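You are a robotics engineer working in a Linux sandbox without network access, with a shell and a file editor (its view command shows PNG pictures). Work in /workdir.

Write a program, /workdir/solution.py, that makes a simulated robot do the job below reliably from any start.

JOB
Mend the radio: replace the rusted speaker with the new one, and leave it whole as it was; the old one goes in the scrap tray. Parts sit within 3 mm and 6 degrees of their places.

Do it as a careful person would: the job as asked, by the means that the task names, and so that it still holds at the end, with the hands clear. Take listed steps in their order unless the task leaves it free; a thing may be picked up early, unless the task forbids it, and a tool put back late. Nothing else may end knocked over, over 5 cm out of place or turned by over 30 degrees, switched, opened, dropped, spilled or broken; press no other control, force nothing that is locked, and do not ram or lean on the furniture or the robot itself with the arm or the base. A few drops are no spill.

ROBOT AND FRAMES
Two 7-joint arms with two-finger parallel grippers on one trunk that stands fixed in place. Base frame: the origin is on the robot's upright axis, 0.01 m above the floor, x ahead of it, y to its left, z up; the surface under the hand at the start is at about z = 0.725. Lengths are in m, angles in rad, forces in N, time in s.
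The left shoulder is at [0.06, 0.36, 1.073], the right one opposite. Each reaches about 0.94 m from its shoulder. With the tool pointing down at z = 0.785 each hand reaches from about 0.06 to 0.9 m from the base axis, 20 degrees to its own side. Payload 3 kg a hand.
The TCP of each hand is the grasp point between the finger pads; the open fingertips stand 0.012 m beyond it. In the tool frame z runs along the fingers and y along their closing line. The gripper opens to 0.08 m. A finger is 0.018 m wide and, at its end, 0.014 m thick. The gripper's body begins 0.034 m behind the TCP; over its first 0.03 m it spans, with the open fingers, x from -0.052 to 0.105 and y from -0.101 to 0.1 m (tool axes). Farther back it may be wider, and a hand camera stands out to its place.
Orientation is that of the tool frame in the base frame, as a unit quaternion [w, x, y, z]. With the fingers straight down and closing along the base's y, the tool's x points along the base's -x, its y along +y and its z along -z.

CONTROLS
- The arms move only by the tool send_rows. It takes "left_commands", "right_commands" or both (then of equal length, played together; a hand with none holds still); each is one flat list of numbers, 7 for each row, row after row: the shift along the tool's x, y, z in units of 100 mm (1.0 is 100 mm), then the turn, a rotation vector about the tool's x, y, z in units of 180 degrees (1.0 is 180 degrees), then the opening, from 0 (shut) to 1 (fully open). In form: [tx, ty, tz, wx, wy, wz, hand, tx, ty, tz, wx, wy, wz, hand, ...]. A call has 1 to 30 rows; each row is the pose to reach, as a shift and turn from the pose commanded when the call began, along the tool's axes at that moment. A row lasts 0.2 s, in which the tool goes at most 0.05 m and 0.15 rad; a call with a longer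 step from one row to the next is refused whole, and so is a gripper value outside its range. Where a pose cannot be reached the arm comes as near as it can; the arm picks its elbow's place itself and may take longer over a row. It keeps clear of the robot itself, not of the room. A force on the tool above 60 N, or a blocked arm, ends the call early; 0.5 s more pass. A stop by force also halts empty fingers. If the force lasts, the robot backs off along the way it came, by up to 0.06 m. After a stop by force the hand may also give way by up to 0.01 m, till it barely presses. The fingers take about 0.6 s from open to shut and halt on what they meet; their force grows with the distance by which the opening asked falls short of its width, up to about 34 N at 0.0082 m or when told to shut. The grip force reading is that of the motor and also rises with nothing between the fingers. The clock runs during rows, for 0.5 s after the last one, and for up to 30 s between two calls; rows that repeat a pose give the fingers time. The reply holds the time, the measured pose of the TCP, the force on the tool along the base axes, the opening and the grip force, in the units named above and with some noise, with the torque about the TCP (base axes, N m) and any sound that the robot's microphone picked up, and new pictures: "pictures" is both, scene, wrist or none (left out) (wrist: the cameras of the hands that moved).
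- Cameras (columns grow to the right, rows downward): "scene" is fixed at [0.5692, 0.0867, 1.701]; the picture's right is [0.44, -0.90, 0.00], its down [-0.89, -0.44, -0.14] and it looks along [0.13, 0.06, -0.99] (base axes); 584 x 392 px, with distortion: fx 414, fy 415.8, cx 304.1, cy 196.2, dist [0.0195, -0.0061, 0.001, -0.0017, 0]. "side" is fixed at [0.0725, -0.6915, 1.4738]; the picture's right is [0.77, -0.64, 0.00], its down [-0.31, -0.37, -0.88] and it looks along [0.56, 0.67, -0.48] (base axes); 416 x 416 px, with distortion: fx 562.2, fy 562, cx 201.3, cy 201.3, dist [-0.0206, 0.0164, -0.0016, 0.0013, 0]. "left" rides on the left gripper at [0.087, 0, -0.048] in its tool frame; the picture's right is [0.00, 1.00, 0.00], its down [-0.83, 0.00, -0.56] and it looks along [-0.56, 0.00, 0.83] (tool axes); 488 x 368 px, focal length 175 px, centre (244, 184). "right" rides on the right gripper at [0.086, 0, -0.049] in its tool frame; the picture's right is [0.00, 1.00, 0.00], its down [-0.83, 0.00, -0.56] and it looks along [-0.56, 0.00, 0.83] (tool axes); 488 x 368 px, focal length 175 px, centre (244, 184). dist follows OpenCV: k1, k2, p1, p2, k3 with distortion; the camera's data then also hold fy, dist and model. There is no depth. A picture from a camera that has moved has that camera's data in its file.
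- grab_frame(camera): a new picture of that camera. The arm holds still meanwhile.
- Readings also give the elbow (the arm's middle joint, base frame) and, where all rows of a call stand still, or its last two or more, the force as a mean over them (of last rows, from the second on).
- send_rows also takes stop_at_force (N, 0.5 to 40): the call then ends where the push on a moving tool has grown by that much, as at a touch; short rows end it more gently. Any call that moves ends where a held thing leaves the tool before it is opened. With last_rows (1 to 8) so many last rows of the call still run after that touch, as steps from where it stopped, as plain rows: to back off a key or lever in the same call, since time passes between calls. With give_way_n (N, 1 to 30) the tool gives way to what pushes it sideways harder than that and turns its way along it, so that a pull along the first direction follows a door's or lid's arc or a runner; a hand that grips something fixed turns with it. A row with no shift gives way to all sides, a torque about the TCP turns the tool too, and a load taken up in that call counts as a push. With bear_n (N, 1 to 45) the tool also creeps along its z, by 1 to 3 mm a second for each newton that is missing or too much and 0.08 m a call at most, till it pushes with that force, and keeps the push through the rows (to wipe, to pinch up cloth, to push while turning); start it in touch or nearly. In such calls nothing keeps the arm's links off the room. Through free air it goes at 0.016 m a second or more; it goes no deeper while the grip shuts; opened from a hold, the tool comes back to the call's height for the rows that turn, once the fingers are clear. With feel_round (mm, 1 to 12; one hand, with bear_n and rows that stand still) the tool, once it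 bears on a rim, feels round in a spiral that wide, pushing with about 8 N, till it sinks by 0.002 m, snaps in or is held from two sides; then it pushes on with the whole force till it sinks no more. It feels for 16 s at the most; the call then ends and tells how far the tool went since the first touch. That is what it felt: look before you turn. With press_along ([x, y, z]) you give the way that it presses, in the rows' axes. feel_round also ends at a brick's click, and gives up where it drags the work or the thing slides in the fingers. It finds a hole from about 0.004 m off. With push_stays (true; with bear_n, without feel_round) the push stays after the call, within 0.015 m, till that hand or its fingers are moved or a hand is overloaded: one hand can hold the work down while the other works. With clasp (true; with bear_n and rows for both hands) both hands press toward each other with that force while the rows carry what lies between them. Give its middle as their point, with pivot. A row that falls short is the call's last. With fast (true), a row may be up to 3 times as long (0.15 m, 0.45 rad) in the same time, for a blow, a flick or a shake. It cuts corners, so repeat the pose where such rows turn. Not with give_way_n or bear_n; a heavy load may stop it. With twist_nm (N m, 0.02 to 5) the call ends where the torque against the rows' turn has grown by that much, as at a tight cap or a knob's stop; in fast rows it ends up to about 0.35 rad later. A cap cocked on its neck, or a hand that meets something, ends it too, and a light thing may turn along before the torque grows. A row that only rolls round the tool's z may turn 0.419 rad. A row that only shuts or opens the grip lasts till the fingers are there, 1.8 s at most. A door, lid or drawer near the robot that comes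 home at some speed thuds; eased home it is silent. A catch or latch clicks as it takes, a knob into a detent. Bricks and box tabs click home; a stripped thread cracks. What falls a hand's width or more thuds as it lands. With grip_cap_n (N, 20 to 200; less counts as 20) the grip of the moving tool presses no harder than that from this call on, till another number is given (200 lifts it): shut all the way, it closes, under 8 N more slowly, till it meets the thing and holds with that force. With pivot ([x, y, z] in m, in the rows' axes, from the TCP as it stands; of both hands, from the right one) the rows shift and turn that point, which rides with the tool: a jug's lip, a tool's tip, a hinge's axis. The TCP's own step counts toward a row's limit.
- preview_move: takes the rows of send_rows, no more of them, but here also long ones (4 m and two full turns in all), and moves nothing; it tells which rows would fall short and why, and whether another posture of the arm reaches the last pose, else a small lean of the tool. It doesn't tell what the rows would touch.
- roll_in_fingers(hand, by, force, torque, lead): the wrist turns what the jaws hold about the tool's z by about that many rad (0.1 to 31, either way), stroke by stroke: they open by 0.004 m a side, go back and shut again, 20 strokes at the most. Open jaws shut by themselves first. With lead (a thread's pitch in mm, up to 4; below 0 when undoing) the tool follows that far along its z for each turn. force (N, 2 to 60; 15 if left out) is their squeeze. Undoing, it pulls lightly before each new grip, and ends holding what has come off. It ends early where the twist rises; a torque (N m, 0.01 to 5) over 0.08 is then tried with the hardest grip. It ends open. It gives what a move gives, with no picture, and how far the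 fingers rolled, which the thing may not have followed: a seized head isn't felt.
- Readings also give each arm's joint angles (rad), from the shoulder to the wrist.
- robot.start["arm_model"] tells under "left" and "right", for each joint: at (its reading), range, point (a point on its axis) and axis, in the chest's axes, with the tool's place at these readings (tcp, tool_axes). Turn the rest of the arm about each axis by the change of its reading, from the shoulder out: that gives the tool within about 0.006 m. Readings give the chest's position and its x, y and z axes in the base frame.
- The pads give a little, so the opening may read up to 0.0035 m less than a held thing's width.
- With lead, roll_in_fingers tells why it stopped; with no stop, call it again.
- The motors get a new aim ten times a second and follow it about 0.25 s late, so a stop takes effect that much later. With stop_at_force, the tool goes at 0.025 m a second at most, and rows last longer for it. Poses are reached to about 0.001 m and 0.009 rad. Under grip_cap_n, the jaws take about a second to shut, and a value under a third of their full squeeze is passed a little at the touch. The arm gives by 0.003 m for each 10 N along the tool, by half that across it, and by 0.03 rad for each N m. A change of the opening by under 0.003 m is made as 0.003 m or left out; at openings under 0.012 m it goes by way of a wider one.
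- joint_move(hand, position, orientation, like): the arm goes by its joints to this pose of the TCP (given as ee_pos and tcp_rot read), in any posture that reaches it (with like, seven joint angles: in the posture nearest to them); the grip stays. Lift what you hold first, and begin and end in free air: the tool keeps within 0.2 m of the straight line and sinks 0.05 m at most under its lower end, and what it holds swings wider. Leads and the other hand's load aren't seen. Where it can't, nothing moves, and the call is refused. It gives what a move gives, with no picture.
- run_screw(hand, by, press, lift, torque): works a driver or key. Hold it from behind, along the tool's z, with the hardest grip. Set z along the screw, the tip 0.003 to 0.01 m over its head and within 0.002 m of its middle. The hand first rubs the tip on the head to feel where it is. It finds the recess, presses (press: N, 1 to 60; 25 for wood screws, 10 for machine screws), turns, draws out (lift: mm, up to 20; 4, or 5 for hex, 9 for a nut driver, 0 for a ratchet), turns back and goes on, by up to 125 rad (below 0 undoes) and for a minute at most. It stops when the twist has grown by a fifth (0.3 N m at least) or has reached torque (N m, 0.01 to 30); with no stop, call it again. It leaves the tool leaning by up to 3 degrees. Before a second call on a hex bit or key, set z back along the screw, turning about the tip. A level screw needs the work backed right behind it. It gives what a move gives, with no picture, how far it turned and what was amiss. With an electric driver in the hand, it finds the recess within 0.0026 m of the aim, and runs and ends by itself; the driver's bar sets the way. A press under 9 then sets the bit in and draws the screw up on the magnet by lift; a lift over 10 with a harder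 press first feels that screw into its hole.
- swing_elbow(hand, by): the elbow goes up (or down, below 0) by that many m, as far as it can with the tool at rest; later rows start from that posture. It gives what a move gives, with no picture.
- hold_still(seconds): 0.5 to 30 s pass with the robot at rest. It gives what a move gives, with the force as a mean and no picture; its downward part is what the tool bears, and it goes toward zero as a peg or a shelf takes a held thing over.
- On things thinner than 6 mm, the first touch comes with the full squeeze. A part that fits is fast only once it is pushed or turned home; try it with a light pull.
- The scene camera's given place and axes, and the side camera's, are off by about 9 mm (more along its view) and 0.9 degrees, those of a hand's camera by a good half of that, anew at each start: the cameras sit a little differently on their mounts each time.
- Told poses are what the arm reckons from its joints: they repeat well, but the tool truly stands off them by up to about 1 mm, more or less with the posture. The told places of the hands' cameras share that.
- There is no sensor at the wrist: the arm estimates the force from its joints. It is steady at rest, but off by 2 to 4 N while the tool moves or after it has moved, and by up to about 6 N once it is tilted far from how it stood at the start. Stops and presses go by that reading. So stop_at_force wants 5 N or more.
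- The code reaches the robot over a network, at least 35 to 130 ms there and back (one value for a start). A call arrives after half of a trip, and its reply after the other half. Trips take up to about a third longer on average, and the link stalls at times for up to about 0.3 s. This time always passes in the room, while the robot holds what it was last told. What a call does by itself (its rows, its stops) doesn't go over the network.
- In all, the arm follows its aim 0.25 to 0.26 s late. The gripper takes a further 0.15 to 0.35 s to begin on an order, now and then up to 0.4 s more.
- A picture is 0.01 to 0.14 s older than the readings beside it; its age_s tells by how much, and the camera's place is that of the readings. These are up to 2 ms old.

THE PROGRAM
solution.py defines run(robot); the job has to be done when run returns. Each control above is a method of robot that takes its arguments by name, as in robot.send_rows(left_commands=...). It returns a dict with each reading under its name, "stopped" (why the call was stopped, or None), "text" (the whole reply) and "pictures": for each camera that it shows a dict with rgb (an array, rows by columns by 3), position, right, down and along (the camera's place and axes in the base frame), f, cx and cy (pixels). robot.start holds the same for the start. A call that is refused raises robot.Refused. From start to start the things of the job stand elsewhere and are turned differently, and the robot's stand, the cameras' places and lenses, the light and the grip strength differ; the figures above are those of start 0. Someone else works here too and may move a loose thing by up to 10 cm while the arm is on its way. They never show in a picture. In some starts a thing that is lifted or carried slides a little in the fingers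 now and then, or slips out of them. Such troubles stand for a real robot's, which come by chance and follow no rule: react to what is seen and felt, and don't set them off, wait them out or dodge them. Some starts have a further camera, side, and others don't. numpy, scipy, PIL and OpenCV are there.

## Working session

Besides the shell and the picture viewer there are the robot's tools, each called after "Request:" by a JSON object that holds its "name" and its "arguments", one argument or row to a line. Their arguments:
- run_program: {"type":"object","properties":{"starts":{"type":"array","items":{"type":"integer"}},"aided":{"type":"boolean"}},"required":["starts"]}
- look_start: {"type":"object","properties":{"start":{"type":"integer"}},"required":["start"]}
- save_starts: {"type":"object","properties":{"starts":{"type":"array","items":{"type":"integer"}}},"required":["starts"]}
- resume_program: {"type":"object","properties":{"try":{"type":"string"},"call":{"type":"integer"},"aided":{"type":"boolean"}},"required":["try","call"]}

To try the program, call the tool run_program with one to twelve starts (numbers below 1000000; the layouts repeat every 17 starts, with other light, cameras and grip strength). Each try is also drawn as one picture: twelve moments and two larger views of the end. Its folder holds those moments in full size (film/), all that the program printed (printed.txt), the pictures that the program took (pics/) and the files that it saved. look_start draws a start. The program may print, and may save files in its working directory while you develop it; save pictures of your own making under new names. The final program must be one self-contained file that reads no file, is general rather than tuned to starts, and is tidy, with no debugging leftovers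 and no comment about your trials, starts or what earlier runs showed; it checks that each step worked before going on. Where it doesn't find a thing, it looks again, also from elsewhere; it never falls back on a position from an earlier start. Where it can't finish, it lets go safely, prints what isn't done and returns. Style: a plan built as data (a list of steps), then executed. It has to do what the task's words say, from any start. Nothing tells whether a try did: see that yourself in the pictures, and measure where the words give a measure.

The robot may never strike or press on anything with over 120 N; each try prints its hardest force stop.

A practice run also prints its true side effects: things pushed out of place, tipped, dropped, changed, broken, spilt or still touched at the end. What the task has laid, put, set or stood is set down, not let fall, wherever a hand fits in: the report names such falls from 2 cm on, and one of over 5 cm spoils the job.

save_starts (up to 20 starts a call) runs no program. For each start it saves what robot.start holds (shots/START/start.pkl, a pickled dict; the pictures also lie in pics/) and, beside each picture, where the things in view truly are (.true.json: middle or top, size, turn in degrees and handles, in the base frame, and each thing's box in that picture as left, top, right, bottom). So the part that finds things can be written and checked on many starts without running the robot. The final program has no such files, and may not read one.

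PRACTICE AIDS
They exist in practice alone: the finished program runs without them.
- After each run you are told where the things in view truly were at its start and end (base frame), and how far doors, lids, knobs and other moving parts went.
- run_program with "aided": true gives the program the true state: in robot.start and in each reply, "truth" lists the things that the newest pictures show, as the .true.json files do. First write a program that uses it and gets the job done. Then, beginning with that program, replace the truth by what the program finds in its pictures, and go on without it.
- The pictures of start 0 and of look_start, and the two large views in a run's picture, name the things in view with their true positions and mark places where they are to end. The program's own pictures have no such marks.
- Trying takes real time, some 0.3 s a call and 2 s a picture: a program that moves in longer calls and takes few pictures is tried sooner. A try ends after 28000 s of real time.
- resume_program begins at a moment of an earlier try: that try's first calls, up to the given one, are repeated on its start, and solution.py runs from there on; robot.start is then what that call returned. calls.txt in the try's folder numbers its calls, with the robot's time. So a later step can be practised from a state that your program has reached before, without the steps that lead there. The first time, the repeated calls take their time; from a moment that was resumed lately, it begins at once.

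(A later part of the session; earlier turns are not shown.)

```bash
cd /workdir; cat src/c_vision.py
```

```text
# ---------------------------------------------------------------- vision

Outline = namedtuple('Outline', 'points tangents weights')
Patches = namedtuple('Patches', 'points colours weights')

# Hue and its tolerance, range of saturation, range of brightness; the fingers count as white.
COLOURS = {
    'table': (206, 26, (0.19, 0.52), (0.25, 0.9)),
    'blue': (222, 25, (0.5, 1), (0.15, 1)),
    'orange': (18, 12, (0.45, 1), (0.55, 2)),
    'red': (0, 13, (0.55, 1), (0.2, 0.9)),
    'rust': (20, 15, (0.3, 0.9), (0.12, 0.75)),
    'brass': (44, 16, (0.22, 0.8), (0.2, 2)),
    'green': (130, 38, (0.3, 1), (0.1, 1)),
    'silver': (0, 180, (0, 0.2), (0.55, 2)),
    'grey': (0, 180, (0, 0.17), (0.12, 0.75)),
    'black': (0, 180, (0, 0.35), (0, 0.45)),
    'any': (0, 180, (0, 1), (0, 2)),
}
LAYER = {colour: layer for layer, colour in enumerate(COLOURS)}


def outline(thing, eye, others=()):
    """The edges of a thing that show from the eye, in the thing's own frame."""
    shape, frame = thing.shape, thing.frame
    sight = unit(carry(inv(frame), eye[None]) - shape.corner)
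    shows_a, shows_b = ((face * sight).sum(1) > 0 for face in (shape.face_a, shape.face_b))
    tangent, outward = np.cross(shape.face_a, shape.face_b), shape.face_a + shape.face_b
    across = unit(np.cross(tangent, sight))
    across *= np.sign((across * outward).sum(1, keepdims=True) + 1e-9)
    bulge = np.where((shows_a & shows_b)[:, None], unit(outward), across)
    points = shape.corner + shape.bevel * (bulge - outward)

    distance = norm(carry(frame, shape.corner) - eye, axis=1)
    (reach_a, colour_a, axis_a), (reach_b, colour_b, axis_b) = (
        cast(eye, unit(carry(frame, shape.corner + side * across) - eye), [thing, *others])
        for side in (-0.04, 0.04))
    crease = (axis_a != axis_b) | (np.abs(reach_a - reach_b) > 1.5)
    weights = np.where(colour_a != colour_b, 1.0, 0.4 * crease)
    keep = (shows_a | shows_b) & (np.minimum(reach_a, reach_b) > distance - 0.8) & (weights > 0)
    return Outline(points[keep], tangent[keep], weights[keep])


def patches(thing, eye, others=()):
    """Spots on a thing, which should have its colours, and spots round it, which should not."""
    shape = thing.shape
    spots = np.random.default_rng(0).uniform(shape.low - [7, 7, 0], shape.high + [7, 7, 0], (200, 3))
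    sight = carry(thing.frame, spots) - eye
    reach, colours, _ = cast(eye, unit(sight), [thing])
    on = colours != 'table'
    reach, colours = np.where(on, reach, norm(sight, axis=1)), np.where(on, colours, shape.colour)
    shown = reach < cast(eye, unit(sight), others)[0] + 1
    weights = np.where(on, 1 / max((on & shown).sum(), 1), -0.5 / max((~on & shown).sum(), 1))
    points = carry(inv(thing.frame), eye + reach[:, None] * unit(sight))
    return Patches(points[shown], [LAYER[colour] for colour in colours[shown]], weights[shown])


def balanced(weights, normals):
    """Weights under which a long thing's ends count nearly as much as its sides."""
    alike = ((normals @ (normals.T * weights @ normals)) * normals).sum(1)
    return weights / np.sqrt(alike + 4)


def told_pose(picture):
    pose = np.eye(4)
    pose[:3] = np.transpose([picture[key] for key in ('right', 'down', 'along', 'position')])
    return motion(steps_of(pose) * [1000, 1000, 1000, 1, 1, 1])


class Lens:
    """A hand camera: its told place on the tool, how far it is off that, and its white."""

    def __init__(self, mount):
        self.mount, self.error, self.white = mount, np.eye(4), np.full(3, 200.0)


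class View:
    """One picture of a hand camera."""

    def __init__(self, picture, lens, hands=()):
        self.lens, self.hands, self.told = lens, list(hands), told_pose(picture)
        self.focal, self.centre = picture['f'], np.array([picture['cx'], picture['cy']]) - 0.5
        self.rgb = (picture['rgb'] * (200 / lens.white)).astype(np.float32)
        self.smooth = cv2.GaussianBlur(self.rgb, (0, 0), 0.6)

    @property
    def camera(self):
        return self.told @ self.lens.error

    @property
    def tool(self):
        return self.told @ inv(self.lens.mount)

    @property
    def eye(self):
        return self.camera[:3, 3]

    def pixels(self, points):
        """Where points of the camera's frame lie in the picture."""
        return self.centre + self.focal * points[..., :2] / np.maximum(points[..., 2:], 1)

    def project(self, points):
        return self.pixels(carry(inv(self.camera), points))

    def inside(self, pixels, margin=3):
        size = np.array(self.rgb.shape[1::-1])
        return ((pixels > margin) & (pixels < size - 1 - margin)).all(-1)

    def trace(self, to_camera, edges):
        """The pixels of an outline and its normals there."""
        pixels = self.pixels(carry(to_camera, edges.points))
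        along = unit(self.pixels(carry(to_camera, edges.points + 0.1 * edges.tangents)) - pixels)
        return pixels, along[:, ::-1] * [1, -1]

    def read(self, maps, layers, pixels):
        """Values of a stack of maps at pixels; outside the picture, those of its border."""
        column, row = np.moveaxis(np.clip(pixels + 0.5, 0, np.array(maps.shape[:0:-1]) - 1), -1, 0)
        return maps[layers, row.astype(int), column.astype(int)]

    @cached_property
    def edge_maps(self):
        """For eight directions: how much each pixel looks like an edge with that normal."""
        soft = cv2.GaussianBlur(self.rgb, (0, 0), 0.9)
        down, right = np.gradient(soft, axis=(0, 1))
        slopes = np.array([norm(np.cos(a) * right + np.sin(a) * down, axis=2)
                           for a in np.arange(8) * np.pi / 8])
        clear = np.maximum(slopes - 1.5 * np.roll(slopes, 4, 0), 0)
        return np.array([cv2.GaussianBlur(layer / (layer + 5), (0, 0), 0.8) for layer in clear])

    def edge_score(self, to_cameras, edges):
        """How well an outline lies on edges, for each of many similar frames."""
        normals = self.trace(to_cameras[len(to_cameras) // 2], edges)[1]
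        layers = np.round(np.arctan2(normals[:, 1], normals[:, 0]) * 8 / np.pi).astype(int) % 8
        pixels = self.pixels(carry(to_cameras, edges.points))
        weights = balanced(edges.weights, normals)
        return self.read(self.edge_maps, layers, pixels) @ weights / max(weights.sum(), 2)

    @cached_property
    def colour_maps(self):
        """For each colour: 1 where it shows, 0 where another does, a little where nothing does."""
        hue, saturation, value = cv2.split(cv2.cvtColor(self.smooth / 200, cv2.COLOR_RGB2HSV))
        maps = np.float32([(np.abs(wrap(hue - middle)) <= tolerance) & (pale <= saturation)
                           & (saturation <= rich) & (dark <= value) & (value <= bright)
                           for middle, tolerance, (pale, rich), (dark, bright) in COLOURS.values()])
        maps[LAYER['black']] *= 1 - maps[LAYER['table']]
        hidden = np.ones(hue.shape, np.uint8)
        hidden[1:-1, 1:-1] = 0
        for piece in self.hands[:3]:
            for solid in piece.shape.solids:
                corners = self.project(carry(piece.frame, corners_of(solid)))
                cv2.fillConvexPoly(hidden, cv2.convexHull(corners.astype(np.int32)), 1)
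        maps[:, hidden > 0] = 0.3
        return maps

    def colour_at(self, colour, points):
        return self.read(self.colour_maps, LAYER[colour], self.project(points))

    def colour_score(self, to_cameras, spots):
        pixels = self.pixels(carry(to_cameras, spots.points))
        return self.read(self.colour_maps, spots.colours, pixels) @ spots.weights

    def nearest_edges(self, pixels, normals, reach):
        """How far along each normal the picture has an edge, and how clear that edge is."""
        if not len(pixels):
            return np.zeros((2, 0))
        offsets = np.arange(-reach - 1.25, reach + 1.3, 0.5)
        profile = 0
        for aside in (-1, 0, 1):
            start = pixels + aside * normals[:, ::-1] * [1, -1]
            spots = (start[:, None] + offsets[:, None] * normals[:, None]).astype(np.float32)
            profile += cv2.remap(self.smooth, spots, None, cv2.INTER_CUBIC) / 3
        slope = norm(profile[:, 2:] - profile[:, :-2], axis=2)
        before, here, after = slope[:, :-2], slope[:, 1:-1], slope[:, 2:]
        places = offsets[2:-2] + 0.25 * (after - before) / np.maximum(2 * here - before - after, 1e-6)
        peak = (here >= before) & (here > after)
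        merit = peak * np.sqrt(here) * np.exp(-0.5 * (offsets[2:-2] / (0.6 * reach)) ** 2)
        best = np.arange(len(pixels)), merit.argmax(1)
        clarity = peak[best] * np.clip((here[best] - 4) / 12, 0, 1) * self.inside(pixels)
        return np.where(peak[best], places[best], 0), clarity


def fit(sightings, to_cameras, spread, reaches=(3, 2.5, 2, 2, 1.5, 1.5)):
    """Parameters that lay outlines on the pictures' edges, and each outline's share that fits.

    sightings are (view, outline) pairs; to_cameras(parameters) gives the frame of each outline
    in its camera; spread tells how far from zero each parameter is likely to be.
    """
    spread = np.asarray(spread, float)
    free = np.flatnonzero(spread)
    values = np.zeros(len(spread))
    nudges = 1e-3 * np.diag(spread)[free]
    for reach in reaches:
        frames = zip(to_cameras(values), *(to_cameras(values + nudge) for nudge in nudges))
        slopes, gaps, weights, shares = [], [], [], []
        for (view, edges), (frame, *nudged) in zip(sightings, frames):
            pixels, normals = view.trace(frame, edges)
            gap, clarity = view.nearest_edges(pixels, normals, reach)
            shifted = view.pixels(carry(np.array(nudged), edges.points))
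            slopes.append(1e3 * ((shifted - pixels) * normals).sum(2).T)
            gaps.append(gap)
            weights.append(clarity * edges.weights)
            shown = balanced(edges.weights * view.inside(pixels), normals)
            shares.append(shown * clarity @ (np.abs(gap) < 1.2) / max(shown.sum(), 2.5))
        slope, gap, weight = map(np.concatenate, (slopes, gaps, weights))
        step = np.zeros(len(free))
        for _ in range(4):
            trust = weight / (1 + ((gap - slope @ step) / (0.5 * reach)) ** 2) ** 2
            step = np.linalg.solve(slope.T * trust @ slope + np.eye(len(free)),
                                   slope.T @ (trust * gap) - values[free] / spread[free])
        values[free] += step * spread[free]
    return values, shares


def lattice(*spans):
    """All motions with shifts and turns within these (range, step) pairs; None holds one still."""
    axes = [np.arange(-(span[0] // span[1]), span[0] // span[1] + 1) * span[1] if span else [0]
            for span in spans]
    return motion(list(itertools.product(*axes)))


def finger_outline(width):
    points = np.concatenate([np.linspace(a, b, 12) for a, b in FINGER_EDGES]) + [0, width / 2, 0]
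    tangents = np.repeat([unit(np.subtract(b, a)) for a, b in FINGER_EDGES], 12, 0)
    both = [np.concatenate([values, values * [1, -1, 1]]) for values in (points, tangents)]
    return Outline(*both, np.ones(2 * len(points)))


def scores(view, thing, others, poses):
    """How well a thing would match the picture at each of many poses near its own."""
    frames = inv(view.camera) @ poses @ inv(thing.pose) @ thing.frame
    edges, spots = outline(thing, view.eye, others), patches(thing, view.eye, others)
    edges = Outline(*(values[::len(values) // 150 + 1] for values in edges))
    return view.edge_score(frames, edges) + 0.6 * view.colour_score(frames, spots)


Match = namedtuple('Match', 'pose edges colours sighting')


def refine(view, thing, others, pivot, spread, earlier=()):
    """Fits a thing's pose, turning it about the pivot, and tells how well it then matches."""
    sighting = view, outline(thing, view.eye, others)
    sightings = [sighting, *earlier]

    def to_cameras(steps):
        frame = pivot @ motion(steps) @ inv(pivot) @ thing.frame
        return [inv(seen.camera) @ frame for seen, _ in sightings]

    steps, shares = fit(sightings, to_cameras, spread)
    colours = view.colour_score(to_cameras(steps)[0], patches(thing, view.eye, others))
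    return Match(pivot @ motion(steps) @ inv(pivot) @ thing.pose, shares[0], colours, sighting)


def match(view, thing, others, pivot, motions, spread, tries=1):
    """The best match of a thing among these motions about the pivot, refined."""
    poses = pivot @ motions @ inv(pivot) @ thing.pose
    merit, found = scores(view, thing, others, poses), []
    for _ in range(tries):
        best = merit.argmax()
        found.append(refine(view, thing.moved_to(poses[best]), others, pivot @ motions[best], spread))
        merit[norm(poses[:, :3, 3] - poses[best, :3, 3], axis=1) < 3.1] = -1
    return max(found, key=quality)


def quality(found):
    return found.edges + found.colours


def believable(found):
    return found.edges > 0.33 and quality(found) > 0.9
```

```bash
cd /workdir; cat src/d_arm.py src/e_bench.py
```

```text
# ---------------------------------------------------------------- arms

class Trouble(Exception):
    """Something did not go as planned; the step may be tried again."""


def fingertip_depth(lean):
    """How far below the TCP the fingers end."""
    return 12 * np.cos(np.radians(lean)) + 9 * abs(np.sin(np.radians(lean)))


def hand_points(opening):
    """Points on the underside of a hand, in the tool's frame."""
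    finger = [(1, 12), (7, 12), (13, 12), (18, -12), (25, -21)]
    points = [(x, side * (opening / 2 + y), z)
              for x in (-9, 0, 9) for side in (1, -1) for y, z in finger]
    points += [(x, y, np.interp(x, (-50, -36, 45, 105), (-43, -34, -34, -55)))
               for x in range(-50, 110, 14) for y in range(-98, 99, 14) if abs(x) < 40 or abs(y) < 45]
    return np.array(points)


class Arm:
    def __init__(self, robot, side):
        self.robot, self.side = robot, side
        self.sign = 1 if side == 'left' else -1
        self.shoulder = 1000 * np.array(robot.start['chest position']) + [60, 360 * self.sign, 0]
        self.heard = ''
        self.read(robot.start)
        self.aim, self.opening = self.pose, self.width
        self.lens = None

    def read(self, reply):
        w, x, y, z = reply[self.side + '_tcp_rot']
        turn = Rotation.from_quat([x, y, z, w]).as_rotvec(degrees=True)
        self.pose = motion([*1000 * np.array(reply[self.side + '_ee_pos']), *turn])
        self.force = np.array(reply[self.side + '_wrist_force'])
        self.width = 1000 * reply[self.side + '_grip_width']

    def spare_reach(self, tool):
        """How much farther the wrist could stretch with the tool at this pose."""
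        to_shoulder = self.shoulder - (tool[:3, 3] - 207 * tool[:3, 2])
        along = to_shoulder @ tool[:3, 2]
        return 719 - np.hypot(norm(to_shoulder - along * tool[:3, 2]) - 88, along)

    def within_reach(self, tool):
        """This pose, drawn toward the shoulder as far as is needed."""
        while self.spare_reach(tool) < 25:
            tool = at(*10 * unit(self.shoulder[:2] - tool[:2, 3])) @ tool
        return tool

    def hand(self, tool):
        fingers = [Thing(FINGER, tool @ at(yaw=turn) @ at(y=self.width / 2)) for turn in (0, 180)]
        return [*fingers, Thing(PALM, tool)]

    def move(self, *waypoints, opening=None, step=45, touch=None, rest=0):
        """Goes through the waypoints; tells whether a touch of that force ended the move."""
        if opening is not None:
            self.opening = min(opening, 80)
        poses = []
        for first, last in zip((self.aim, *waypoints), waypoints):
            distance, angle = apart(first, last)
            count = int(max(distance / step, angle / 8)) + 1
            poses += [between(first, last, row / count) for row in range(1, count + 1)]
        poses += poses[-1:] * rest
        return any(self.send(poses[row:row + 30], touch) for row in range(0, len(poses), 30))

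    def send(self, poses, touch):
        rows = [[*steps_of(inv(self.aim) @ pose) / [100, 100, 100, 180, 180, 180],
                 np.clip(self.opening / 80, 0, 1)] for pose in poses]
        options = {self.side + '_commands': np.ravel(rows).tolist()}
        if touch:
            options['stop_at_force'] = touch
        reply = self.robot.send_rows(**options)
        self.read(reply)
        self.heard += ''.join(line for line in reply['text'].splitlines() if 'heard' in line)
        stop = reply['stopped']
        if not stop and 'out of reach' not in reply['text']:
            self.aim = poses[-1]
            return False
        if touch and stop and 'as much as was asked' in stop:
            self.aim = raised(poses[-1], self.pose[2, 3] - poses[-1][2, 3])
            return True
        self.aim = self.pose
        raise Trouble(stop or f'the {self.side} hand fell short of its aim')

    def rise(self, height, **options):
        return self.move(raised(self.aim, height), **options)

    def strain(self, push):
        """With the fingers in touch: one step toward a purely vertical push, or pull if below zero."""
        give = np.clip((self.force - (0, 0, push)) * (0.15, 0.15, 0.35), -5, 5)
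        self.move(at(*give) @ self.aim, step=1.5)

    def open_to(self, opening):
        self.move(self.aim, opening=opening, rest=1)

    def settle(self, goal, tolerance):
        """Trims away what the joints' friction has left between the tool and its goal."""
        for _ in range(10):
            error = steps_of(inv(self.pose) @ goal)
            if norm(error * [1, 1, 0.2, 0.3, 0.3, 1]) < tolerance:
                break
            self.move(self.aim @ motion(0.5 * error))


# ---------------------------------------------------------------- the bench as seen

class Bench:
    """What lies where, and the ways of finding that out."""

    CELL = 4
    AREA = np.stack(np.meshgrid(np.arange(300, 1100, CELL), np.arange(-600, 1000, CELL),
                                indexing='ij'), -1)

    def __init__(self, robot):
        self.robot = robot
        self.left, self.right = Arm(robot, 'left'), Arm(robot, 'right')
        self.table = TABLE_HEIGHT
        self.bare = np.zeros(self.AREA.shape[:2], bool)
        self.things = {}
        self.snapped = [name for name, part in PARTS.items() if part.hold]
        self.radio = self.tray = None

    # -- the model

    def home(self, name):
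        """The pose of a part in the radio's frame."""
        return at(0, *np.multiply(PARTS[name].home, self.radio.scale))

    def assembly(self):
        """The shape of the housing with the parts that are snapped onto it."""
        solids = list(HOUSING.solids)
        for name in self.snapped:
            shift = [0, *PARTS[name].home]
            solids += [solid._replace(low=solid.low + shift, high=solid.high + shift)
                       for solid in PARTS[name].shape.solids]
        return Shape(*solids)

    def others(self, *left_out):
        return [thing for thing in self.things.values()
                if thing not in left_out and not thing.lost and thing.name not in self.snapped]

    def standing(self, *left_out):
        """The things on the table, without those left out and whatever rides on them or an arm."""
        away = [*left_out, self.held_by(self.left), self.held_by(self.right)]
        return [thing for thing in self.others(*away) if not (thing.carrier and thing.carrier in away)]

    def other(self, arm):
        return self.right if arm is self.left else self.left

    def held_by(self, arm):
        return next((thing for thing in self.things.values() if thing.carrier is arm), None)

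    def cells(self, points):
        index = np.round((points[..., :2] - self.AREA[0, 0]) / self.CELL).astype(int)
        return tuple(np.moveaxis(np.clip(index, 0, np.array(self.bare.shape) - 1), -1, 0))

    def plane(self, height=0):
        return np.dstack([self.AREA, np.full(self.bare.shape, self.table + height)])

    def relief(self, things):
        """A map of how high these things stand above the table."""
        heights = np.zeros(self.bare.shape, np.float32)
        blocks = [carry(thing.frame, corners_of(solid)) for thing in things
                  for solid in thing.shape.solids]
        for corners in sorted(blocks, key=lambda corners: corners[:, 2].max()):
            hull = cv2.convexHull(np.int32(np.transpose(self.cells(corners)[::-1])))
            cv2.fillConvexPoly(heights, hull, corners[:, 2].max() - self.table)
        return heights

    def blobs(self, mask, smallest):
        """The connected areas of a map that cover so many square millimetres, largest first."""
        _, labels, stats, _ = cv2.connectedComponentsWithStats(np.uint8(mask))
        areas = stats[:, cv2.CC_STAT_AREA] * self.CELL ** 2
        return [self.AREA[labels == k] for k in np.argsort(-areas) if k and areas[k] >= smallest]

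    def table_top(self):
        hull = cv2.convexHull(np.int32(np.transpose(self.cells(self.blobs(self.bare, 0)[0])[::-1])))
        return cv2.fillConvexPoly(np.zeros(self.bare.shape, np.uint8), hull, 1)

    # -- getting about

    def travel(self, arm, goal, opening=None):
        """Takes a hand to a pose, over whatever stands between."""
        if abs(yaw_of(goal) - yaw_of(arm.aim)) > 170:
            self.travel(arm, at(*arm.aim[:3, 3]) @ pointing_down())
        held = self.held_by(arm)
        points = hand_points(max(arm.width, opening or 0))
        if held:
            points = np.concatenate([points, carry(inv(arm.pose), held.points)])
        relief = cv2.dilate(self.relief(self.standing()), np.ones((9, 9))) + self.table
        cruise = -np.inf
        for share in np.linspace(0, 1, 30):
            tool = between(arm.aim, goal, share)
            swept = carry(tool, points)
            cruise = max(cruise, tool[2, 3] + 15 + (relief[self.cells(swept)] - swept[:, 2]).max())
        up, over = (raised(pose, max(cruise - pose[2, 3], 0)) for pose in (arm.aim, goal))
        arm.move(up, over, goal, opening=opening, step=30 if held else 45, rest=1)
        if apart(arm.pose, goal)[0] > 4:
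            arm.aim = arm.pose
            arm.move(goal, rest=1)

    def stand_by(self, arm):
        goal = at(480, 400 * arm.sign, self.table + 220) @ pointing_down(-45 * arm.sign)
        if apart(arm.aim, goal)[0] > 20:
            arm.move(raised(arm.aim, max(0, self.table + 140 - arm.aim[2, 3])), goal)

    def look(self, arm):
        picture = self.robot.grab_frame(camera=arm.side)['pictures'][arm.side]
        if not arm.lens:
            self.measure_lens(arm, picture)
        view = View(picture, arm.lens)
        other = self.other(arm)
        view.hands = arm.hand(view.tool) + other.hand(other.pose)
        view.width = arm.width
        self.bare |= view.colour_at('table', self.plane()) == 1
        return view

    def look_at(self, arm, target, distance, yaw=0, elevation=88):
        """A picture from that far off the target, looking toward yaw and down by the elevation.

        Where the arm doesn't reach that far, it looks less steeply.
        """
        for down in range(elevation, 49, -2):
            tool = pointing_down(yaw, CAMERA_ELEVATION - down)
            eye = target - (at(yaw=yaw) @ motion([0, 0, 0, 0, down, 0]))[:3, 0] * distance
            goal = at(*eye - tool[:3, :3] @ CAMERA_PLACE) @ tool
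            if arm.spare_reach(goal) > 25:
                break
        self.stand_by(self.other(arm))
        self.travel(arm, arm.within_reach(goal), None if self.held_by(arm) else 80)
        return self.look(arm)

    # -- calibration

    def measure_lens(self, arm, picture):
        """Finds from the fingers in its picture how a camera sits, and what it shows as white."""
        lens = Lens(inv(arm.pose) @ told_pose(picture))
        view, edges = View(picture, lens), finger_outline(arm.width)
        frames = lattice((15, 1), (15, 1), (27, 1.5), None, None, None) @ inv(lens.mount)
        frame = frames[view.edge_score(frames, edges).argmax()]
        steps, (share,) = fit([(view, edges)], lambda steps: [motion(steps) @ frame],
                              (3, 3, 3, 0, 0.5, 0.5))
        if share < 0.6:
            raise Trouble(f'the {arm.side} fingers do not show in their camera')
        lens.error = inv(motion(steps) @ frame @ lens.mount)
        spots = [(9, side * (arm.width / 2 + y), z) for side in (1, -1) for y, z in FINGER_WHITE]
        columns, rows = np.round(view.project(carry(view.tool, np.array(spots)))).astype(int).T
        lens.white = np.median(picture['rgb'][rows, columns], 0)
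        arm.lens = lens

    def measure_table(self):
        """Finds the table's height by touching a bare place of it."""
        arm = self.left
        room = self.CELL * cv2.distanceTransform(np.uint8(self.bare), cv2.DIST_L2, 5)
        merit = np.minimum(room, 80) - 0.1 * norm(self.AREA - LOOKOUTS.mean(0) + (80, 0), axis=2)
        x, y = self.AREA.reshape(-1, 2)[merit.argmax()]
        above = at(x, y, self.table + 45) @ pointing_down()
        arm.move(raised(above, 150), raised(above, 50), opening=0)
        if arm.move(above, step=5, touch=9) or not arm.rise(-60, step=4, touch=7):
            raise Trouble('the table is not where it seemed')
        self.table = arm.pose[2, 3] - fingertip_depth(0)
        arm.rise(150)

    def measure_radio(self, directions):
        """Fits the radio's pose and size, and the left camera's seat, to views from all round."""
        radio, lens, views = self.radio, self.left.lens, []
        for yaw, elevation in directions:
            middle = (radio.pose @ at(0, 10, 40))[:3, 3]
            view = self.look_at(self.left, middle, 150, yaw_of(radio.pose) + yaw, elevation)
            views.append(view)
        poses = radio.pose @ lattice((9, 1), (9, 1), None, None, None, (3, 1.5))
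        trials = [Thing(radio.shape, radio.pose, radio.scale * k) for k in (0.94, 0.97, 1, 1.03, 1.06)]
        merit = [sum(scores(view, trial, view.hands, poses) for view in views) for trial in trials]
        size, place = np.unravel_index(np.argmax(merit), np.shape(merit))
        radio.scale = trials[size].scale
        radio.put(poses[place])

        def to_cameras(steps):
            error = lens.error @ motion(steps[:6])
            frame = radio.pose @ motion(steps[6:12]) @ np.diag([radio.scale + steps[12]] * 3 + [1])
            return ([inv(view.told @ error) @ frame for view in views]
                    + [inv(lens.mount @ error)] * len(views))

        for _ in range(2):
            holder = self.things.get('holder') or Thing(HOLDER, radio.pose, radio.scale)
            radio.sightings = [(view, outline(radio, view.eye, [holder, *view.hands])) for view in views]
            fingers = [(view, finger_outline(view.width)) for view in views]
            steps, shares = fit(radio.sightings + fingers, to_cameras,
                                (2, 2, 2, 0.7, 0.7, 0.7, 3, 3, 0, 0, 0, 2, 0.03))
            lens.error = lens.error @ motion(steps[:6])
            radio.put(radio.pose @ motion(steps[6:12]))
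            radio.scale += steps[12]
        if np.mean(shares[:len(views)]) < 0.45:
            raise Trouble('the radio does not look as it should')
        return views

    # -- finding things

    def spot(self, thing, view, poses):
        """The best match of a thing in a picture among widely spread poses, or None."""
        above = thing.moved_to(np.eye(4))
        spots = patches(above, np.array([0, 0, 1e4]))
        merit = np.concatenate([view.colour_score(inv(view.camera) @ some @ above.frame, spots)
                                for some in np.array_split(poses, len(poses) // 4000 + 1)])
        others, found = self.others(thing) + view.hands, []
        near = lattice((8, 1.6), (8, 1.6), None, None, None, None if thing.shape.round else (8, 2))
        while len(found) < 6 and merit.max(initial=0) > 0.35:
            pose = poses[merit.argmax()]
            found.append(match(view, thing.moved_to(pose), others, pose, near, (3, 3, 1, 0, 0, 3)))
            alike = (norm(poses[:, :3, 3] - pose[:3, 3], axis=1) < 20) & (poses[:, :3, 1] @ pose[:3, 1] > 0.9)
            merit[alike] = 0
        return max((one for one in found if quality(one) > 1.38), key=quality, default=None)

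    def likely_poses(self, view, colour, height, yaws, floor=0):
        """Upright poses wherever that colour shows at that height over the table."""
        shows = view.colour_at(colour, self.plane(height)) * self.table_top() == 1
        shows &= norm(self.AREA - view.eye[:2], axis=2) < 1.3 * (view.eye[2] - self.table)
        steps = [(x, y, self.table + floor, 0, 0, yaw)
                 for x, y in self.AREA[::2, ::2][shows[::2, ::2]] for yaw in yaws]
        return motion(steps) if steps else np.zeros((0, 4, 4))

    def find_radio(self, views):
        """Looks closely wherever the clip's orange shows beside the holder's blue."""
        merit = 1
        for colour, height in (('blue', 8), ('orange', 62)):
            shows = sum(view.colour_at(colour, self.plane(height)) == 1 for view in views)
            merit = merit * cv2.GaussianBlur(np.float32(shows), (0, 0), 10)
        for yaw in (0, -40, 0):
            x, y = self.AREA.reshape(-1, 2)[merit.argmax()]
            view = self.look_at(self.left, np.array([x, y, self.table + 40]), 210, yaw, 68)
            poses = self.likely_poses(view, 'orange', 62, range(0, 360, 10), HOLDER_FLOOR) @ at(y=-35)
            trials = [Thing(self.assembly(), np.eye(4), size, 'radio') for size in np.arange(0.86, 1.15, 0.04)]
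            found = [(one, trial) for trial in trials for one in [self.spot(trial, view, poses)] if one]
            if found:
                one, trial = max(found, key=lambda pair: quality(pair[0]))
                return trial.moved_to(level(one.pose, self.table + HOLDER_FLOOR))
            if yaw:
                merit[norm(self.AREA - (x, y), axis=2) < 100] = 0
        raise Trouble('the radio is not to be seen')

    def spot_tray(self, view):
        """Notes where the tray is, if the picture shows it whole."""
        red = np.uint8(view.colour_at('red', self.plane(TRAY_RIM)) == 1)
        for blob in self.blobs(cv2.morphologyEx(red, cv2.MORPH_CLOSE, np.ones((3, 3))), 4000):
            (x, y), sides, yaw = cv2.minAreaRect(np.float32(blob))
            if min(sides) > 65 and max(sides) < 150:
                a, b = np.divide(sides, 2) + 2
                walls = [box(a, (b - 4, b), (0, TRAY_RIM), 'red'), box(a, (-b, 4 - b), (0, TRAY_RIM), 'red'),
                         box((a - 4, a), b, (0, TRAY_RIM), 'red'), box((-a, 4 - a), b, (0, TRAY_RIM), 'red')]
                shape = Shape(box(a, b, (0, TRAY_FLOOR), 'red'), *walls)
                self.things['tray'] = self.tray = Thing(shape, at(x, y, self.table, yaw), name='tray')
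                return True
        return False

    def lookouts(self, near=None):
        """Views from above: first of a place, then of the table round it."""
        places = LOOKOUTS if near is None else [near, *sorted(LOOKOUTS, key=lambda place: norm(place - near))]
        for x, y in places:
            yield self.look_at(self.left, np.array([x, y, self.table]), 260, elevation=74)

    def find_tray(self):
        if not any(self.spot_tray(view) for view in self.lookouts(self.tray.pose[:2, 3])):
            raise Trouble('the scrap tray is not to be seen')

    def find(self, thing, views=()):
        """Searches the table for a thing that is not where it was."""
        thing.lost = True
        turn = 0 if thing.shape.round else 80 if thing.shape.symmetric else 170
        yaws = yaw_of(thing.pose) + np.arange(-turn, turn + 11, 10)
        for view in views or self.lookouts(thing.pose[:2, 3]):
            colour = cast(np.array([0, 0, 1e4]), np.array([[0, 0, -1]]), [thing.moved_to(np.eye(4))])[1][0]
            colour = thing.shape.colour if colour == 'any' else colour
            poses = self.likely_poses(view, colour, thing.shape.high[2] / 2, yaws)
            found = self.spot(thing, view, poses)
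            if found:
                thing.put(level(found.pose, self.table))
                thing.lost, thing.sightings = False, []
                return
        raise Trouble(f'the {thing.name} is not to be seen')

    def track(self, thing, view, leeway=12):
        """Updates the pose of a resting thing from a picture; tells whether it was there."""
        others = self.others(thing) + view.hands
        turn = None if thing.shape.round else (leeway / 2, 1.5)
        spread = (3, 3, 0.15, 0, 0, 0 if thing.shape.round else 3)
        found = match(view, thing, others, thing.pose,
                      lattice((leeway, 1.5), (leeway, 1.5), None, None, None, turn), spread, 3)
        if quality(found) < 1.6 and not thing.carrier:
            poses = thing.pose @ lattice((112, 8), (112, 8), None, None, None, turn and (30, 10))
            free = self.relief(self.standing(thing))[self.cells(poses[:, :3, 3])] == 0
            moved = self.spot(thing, view, poses[free])
            if moved and quality(moved) > quality(found) + 0.1:
                found, thing.sightings = moved, []
        if thing.sightings:
            unmoved = refine(view, thing, others, thing.pose, spread, thing.sightings)
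            if believable(unmoved) and unmoved.edges > found.edges - 0.2:
                found = unmoved
            else:
                thing.sightings = []
        if not believable(found):
            return False
        found = refine(view, thing.moved_to(found.pose), others, found.pose, spread, thing.sightings)
        thing.sightings = [found.sighting, *thing.sightings[:2]]
        thing.put(raised(found.pose, thing.pose[2, 3] - found.pose[2, 3]), thing.carrier)
        return True

    def track_held(self, arm, view):
        """Updates how a thing lies in the fingers from a picture, and notes whether it slid."""
        thing = self.held_by(arm)
        seen, others = thing.moved_to(view.tool @ thing.offset), self.standing() + view.hands
        found = refine(view, seen, others, view.tool, (0.4, 0.4, 0.2, 0.1, 0.15, 0.4))
        slid = match(view, seen, others, view.tool,
                     lattice((12, 1.2), None, (12, 1.2), None, (20, 2), None), (1, 0.3, 1, 0.2, 2, 0.5))
        if slid.edges > found.edges + 0.15 and max(apart(slid.pose, seen.pose)) > 1.5:
            found, thing.slid = slid, True
        thing.offset = inv(view.tool) @ found.pose
```

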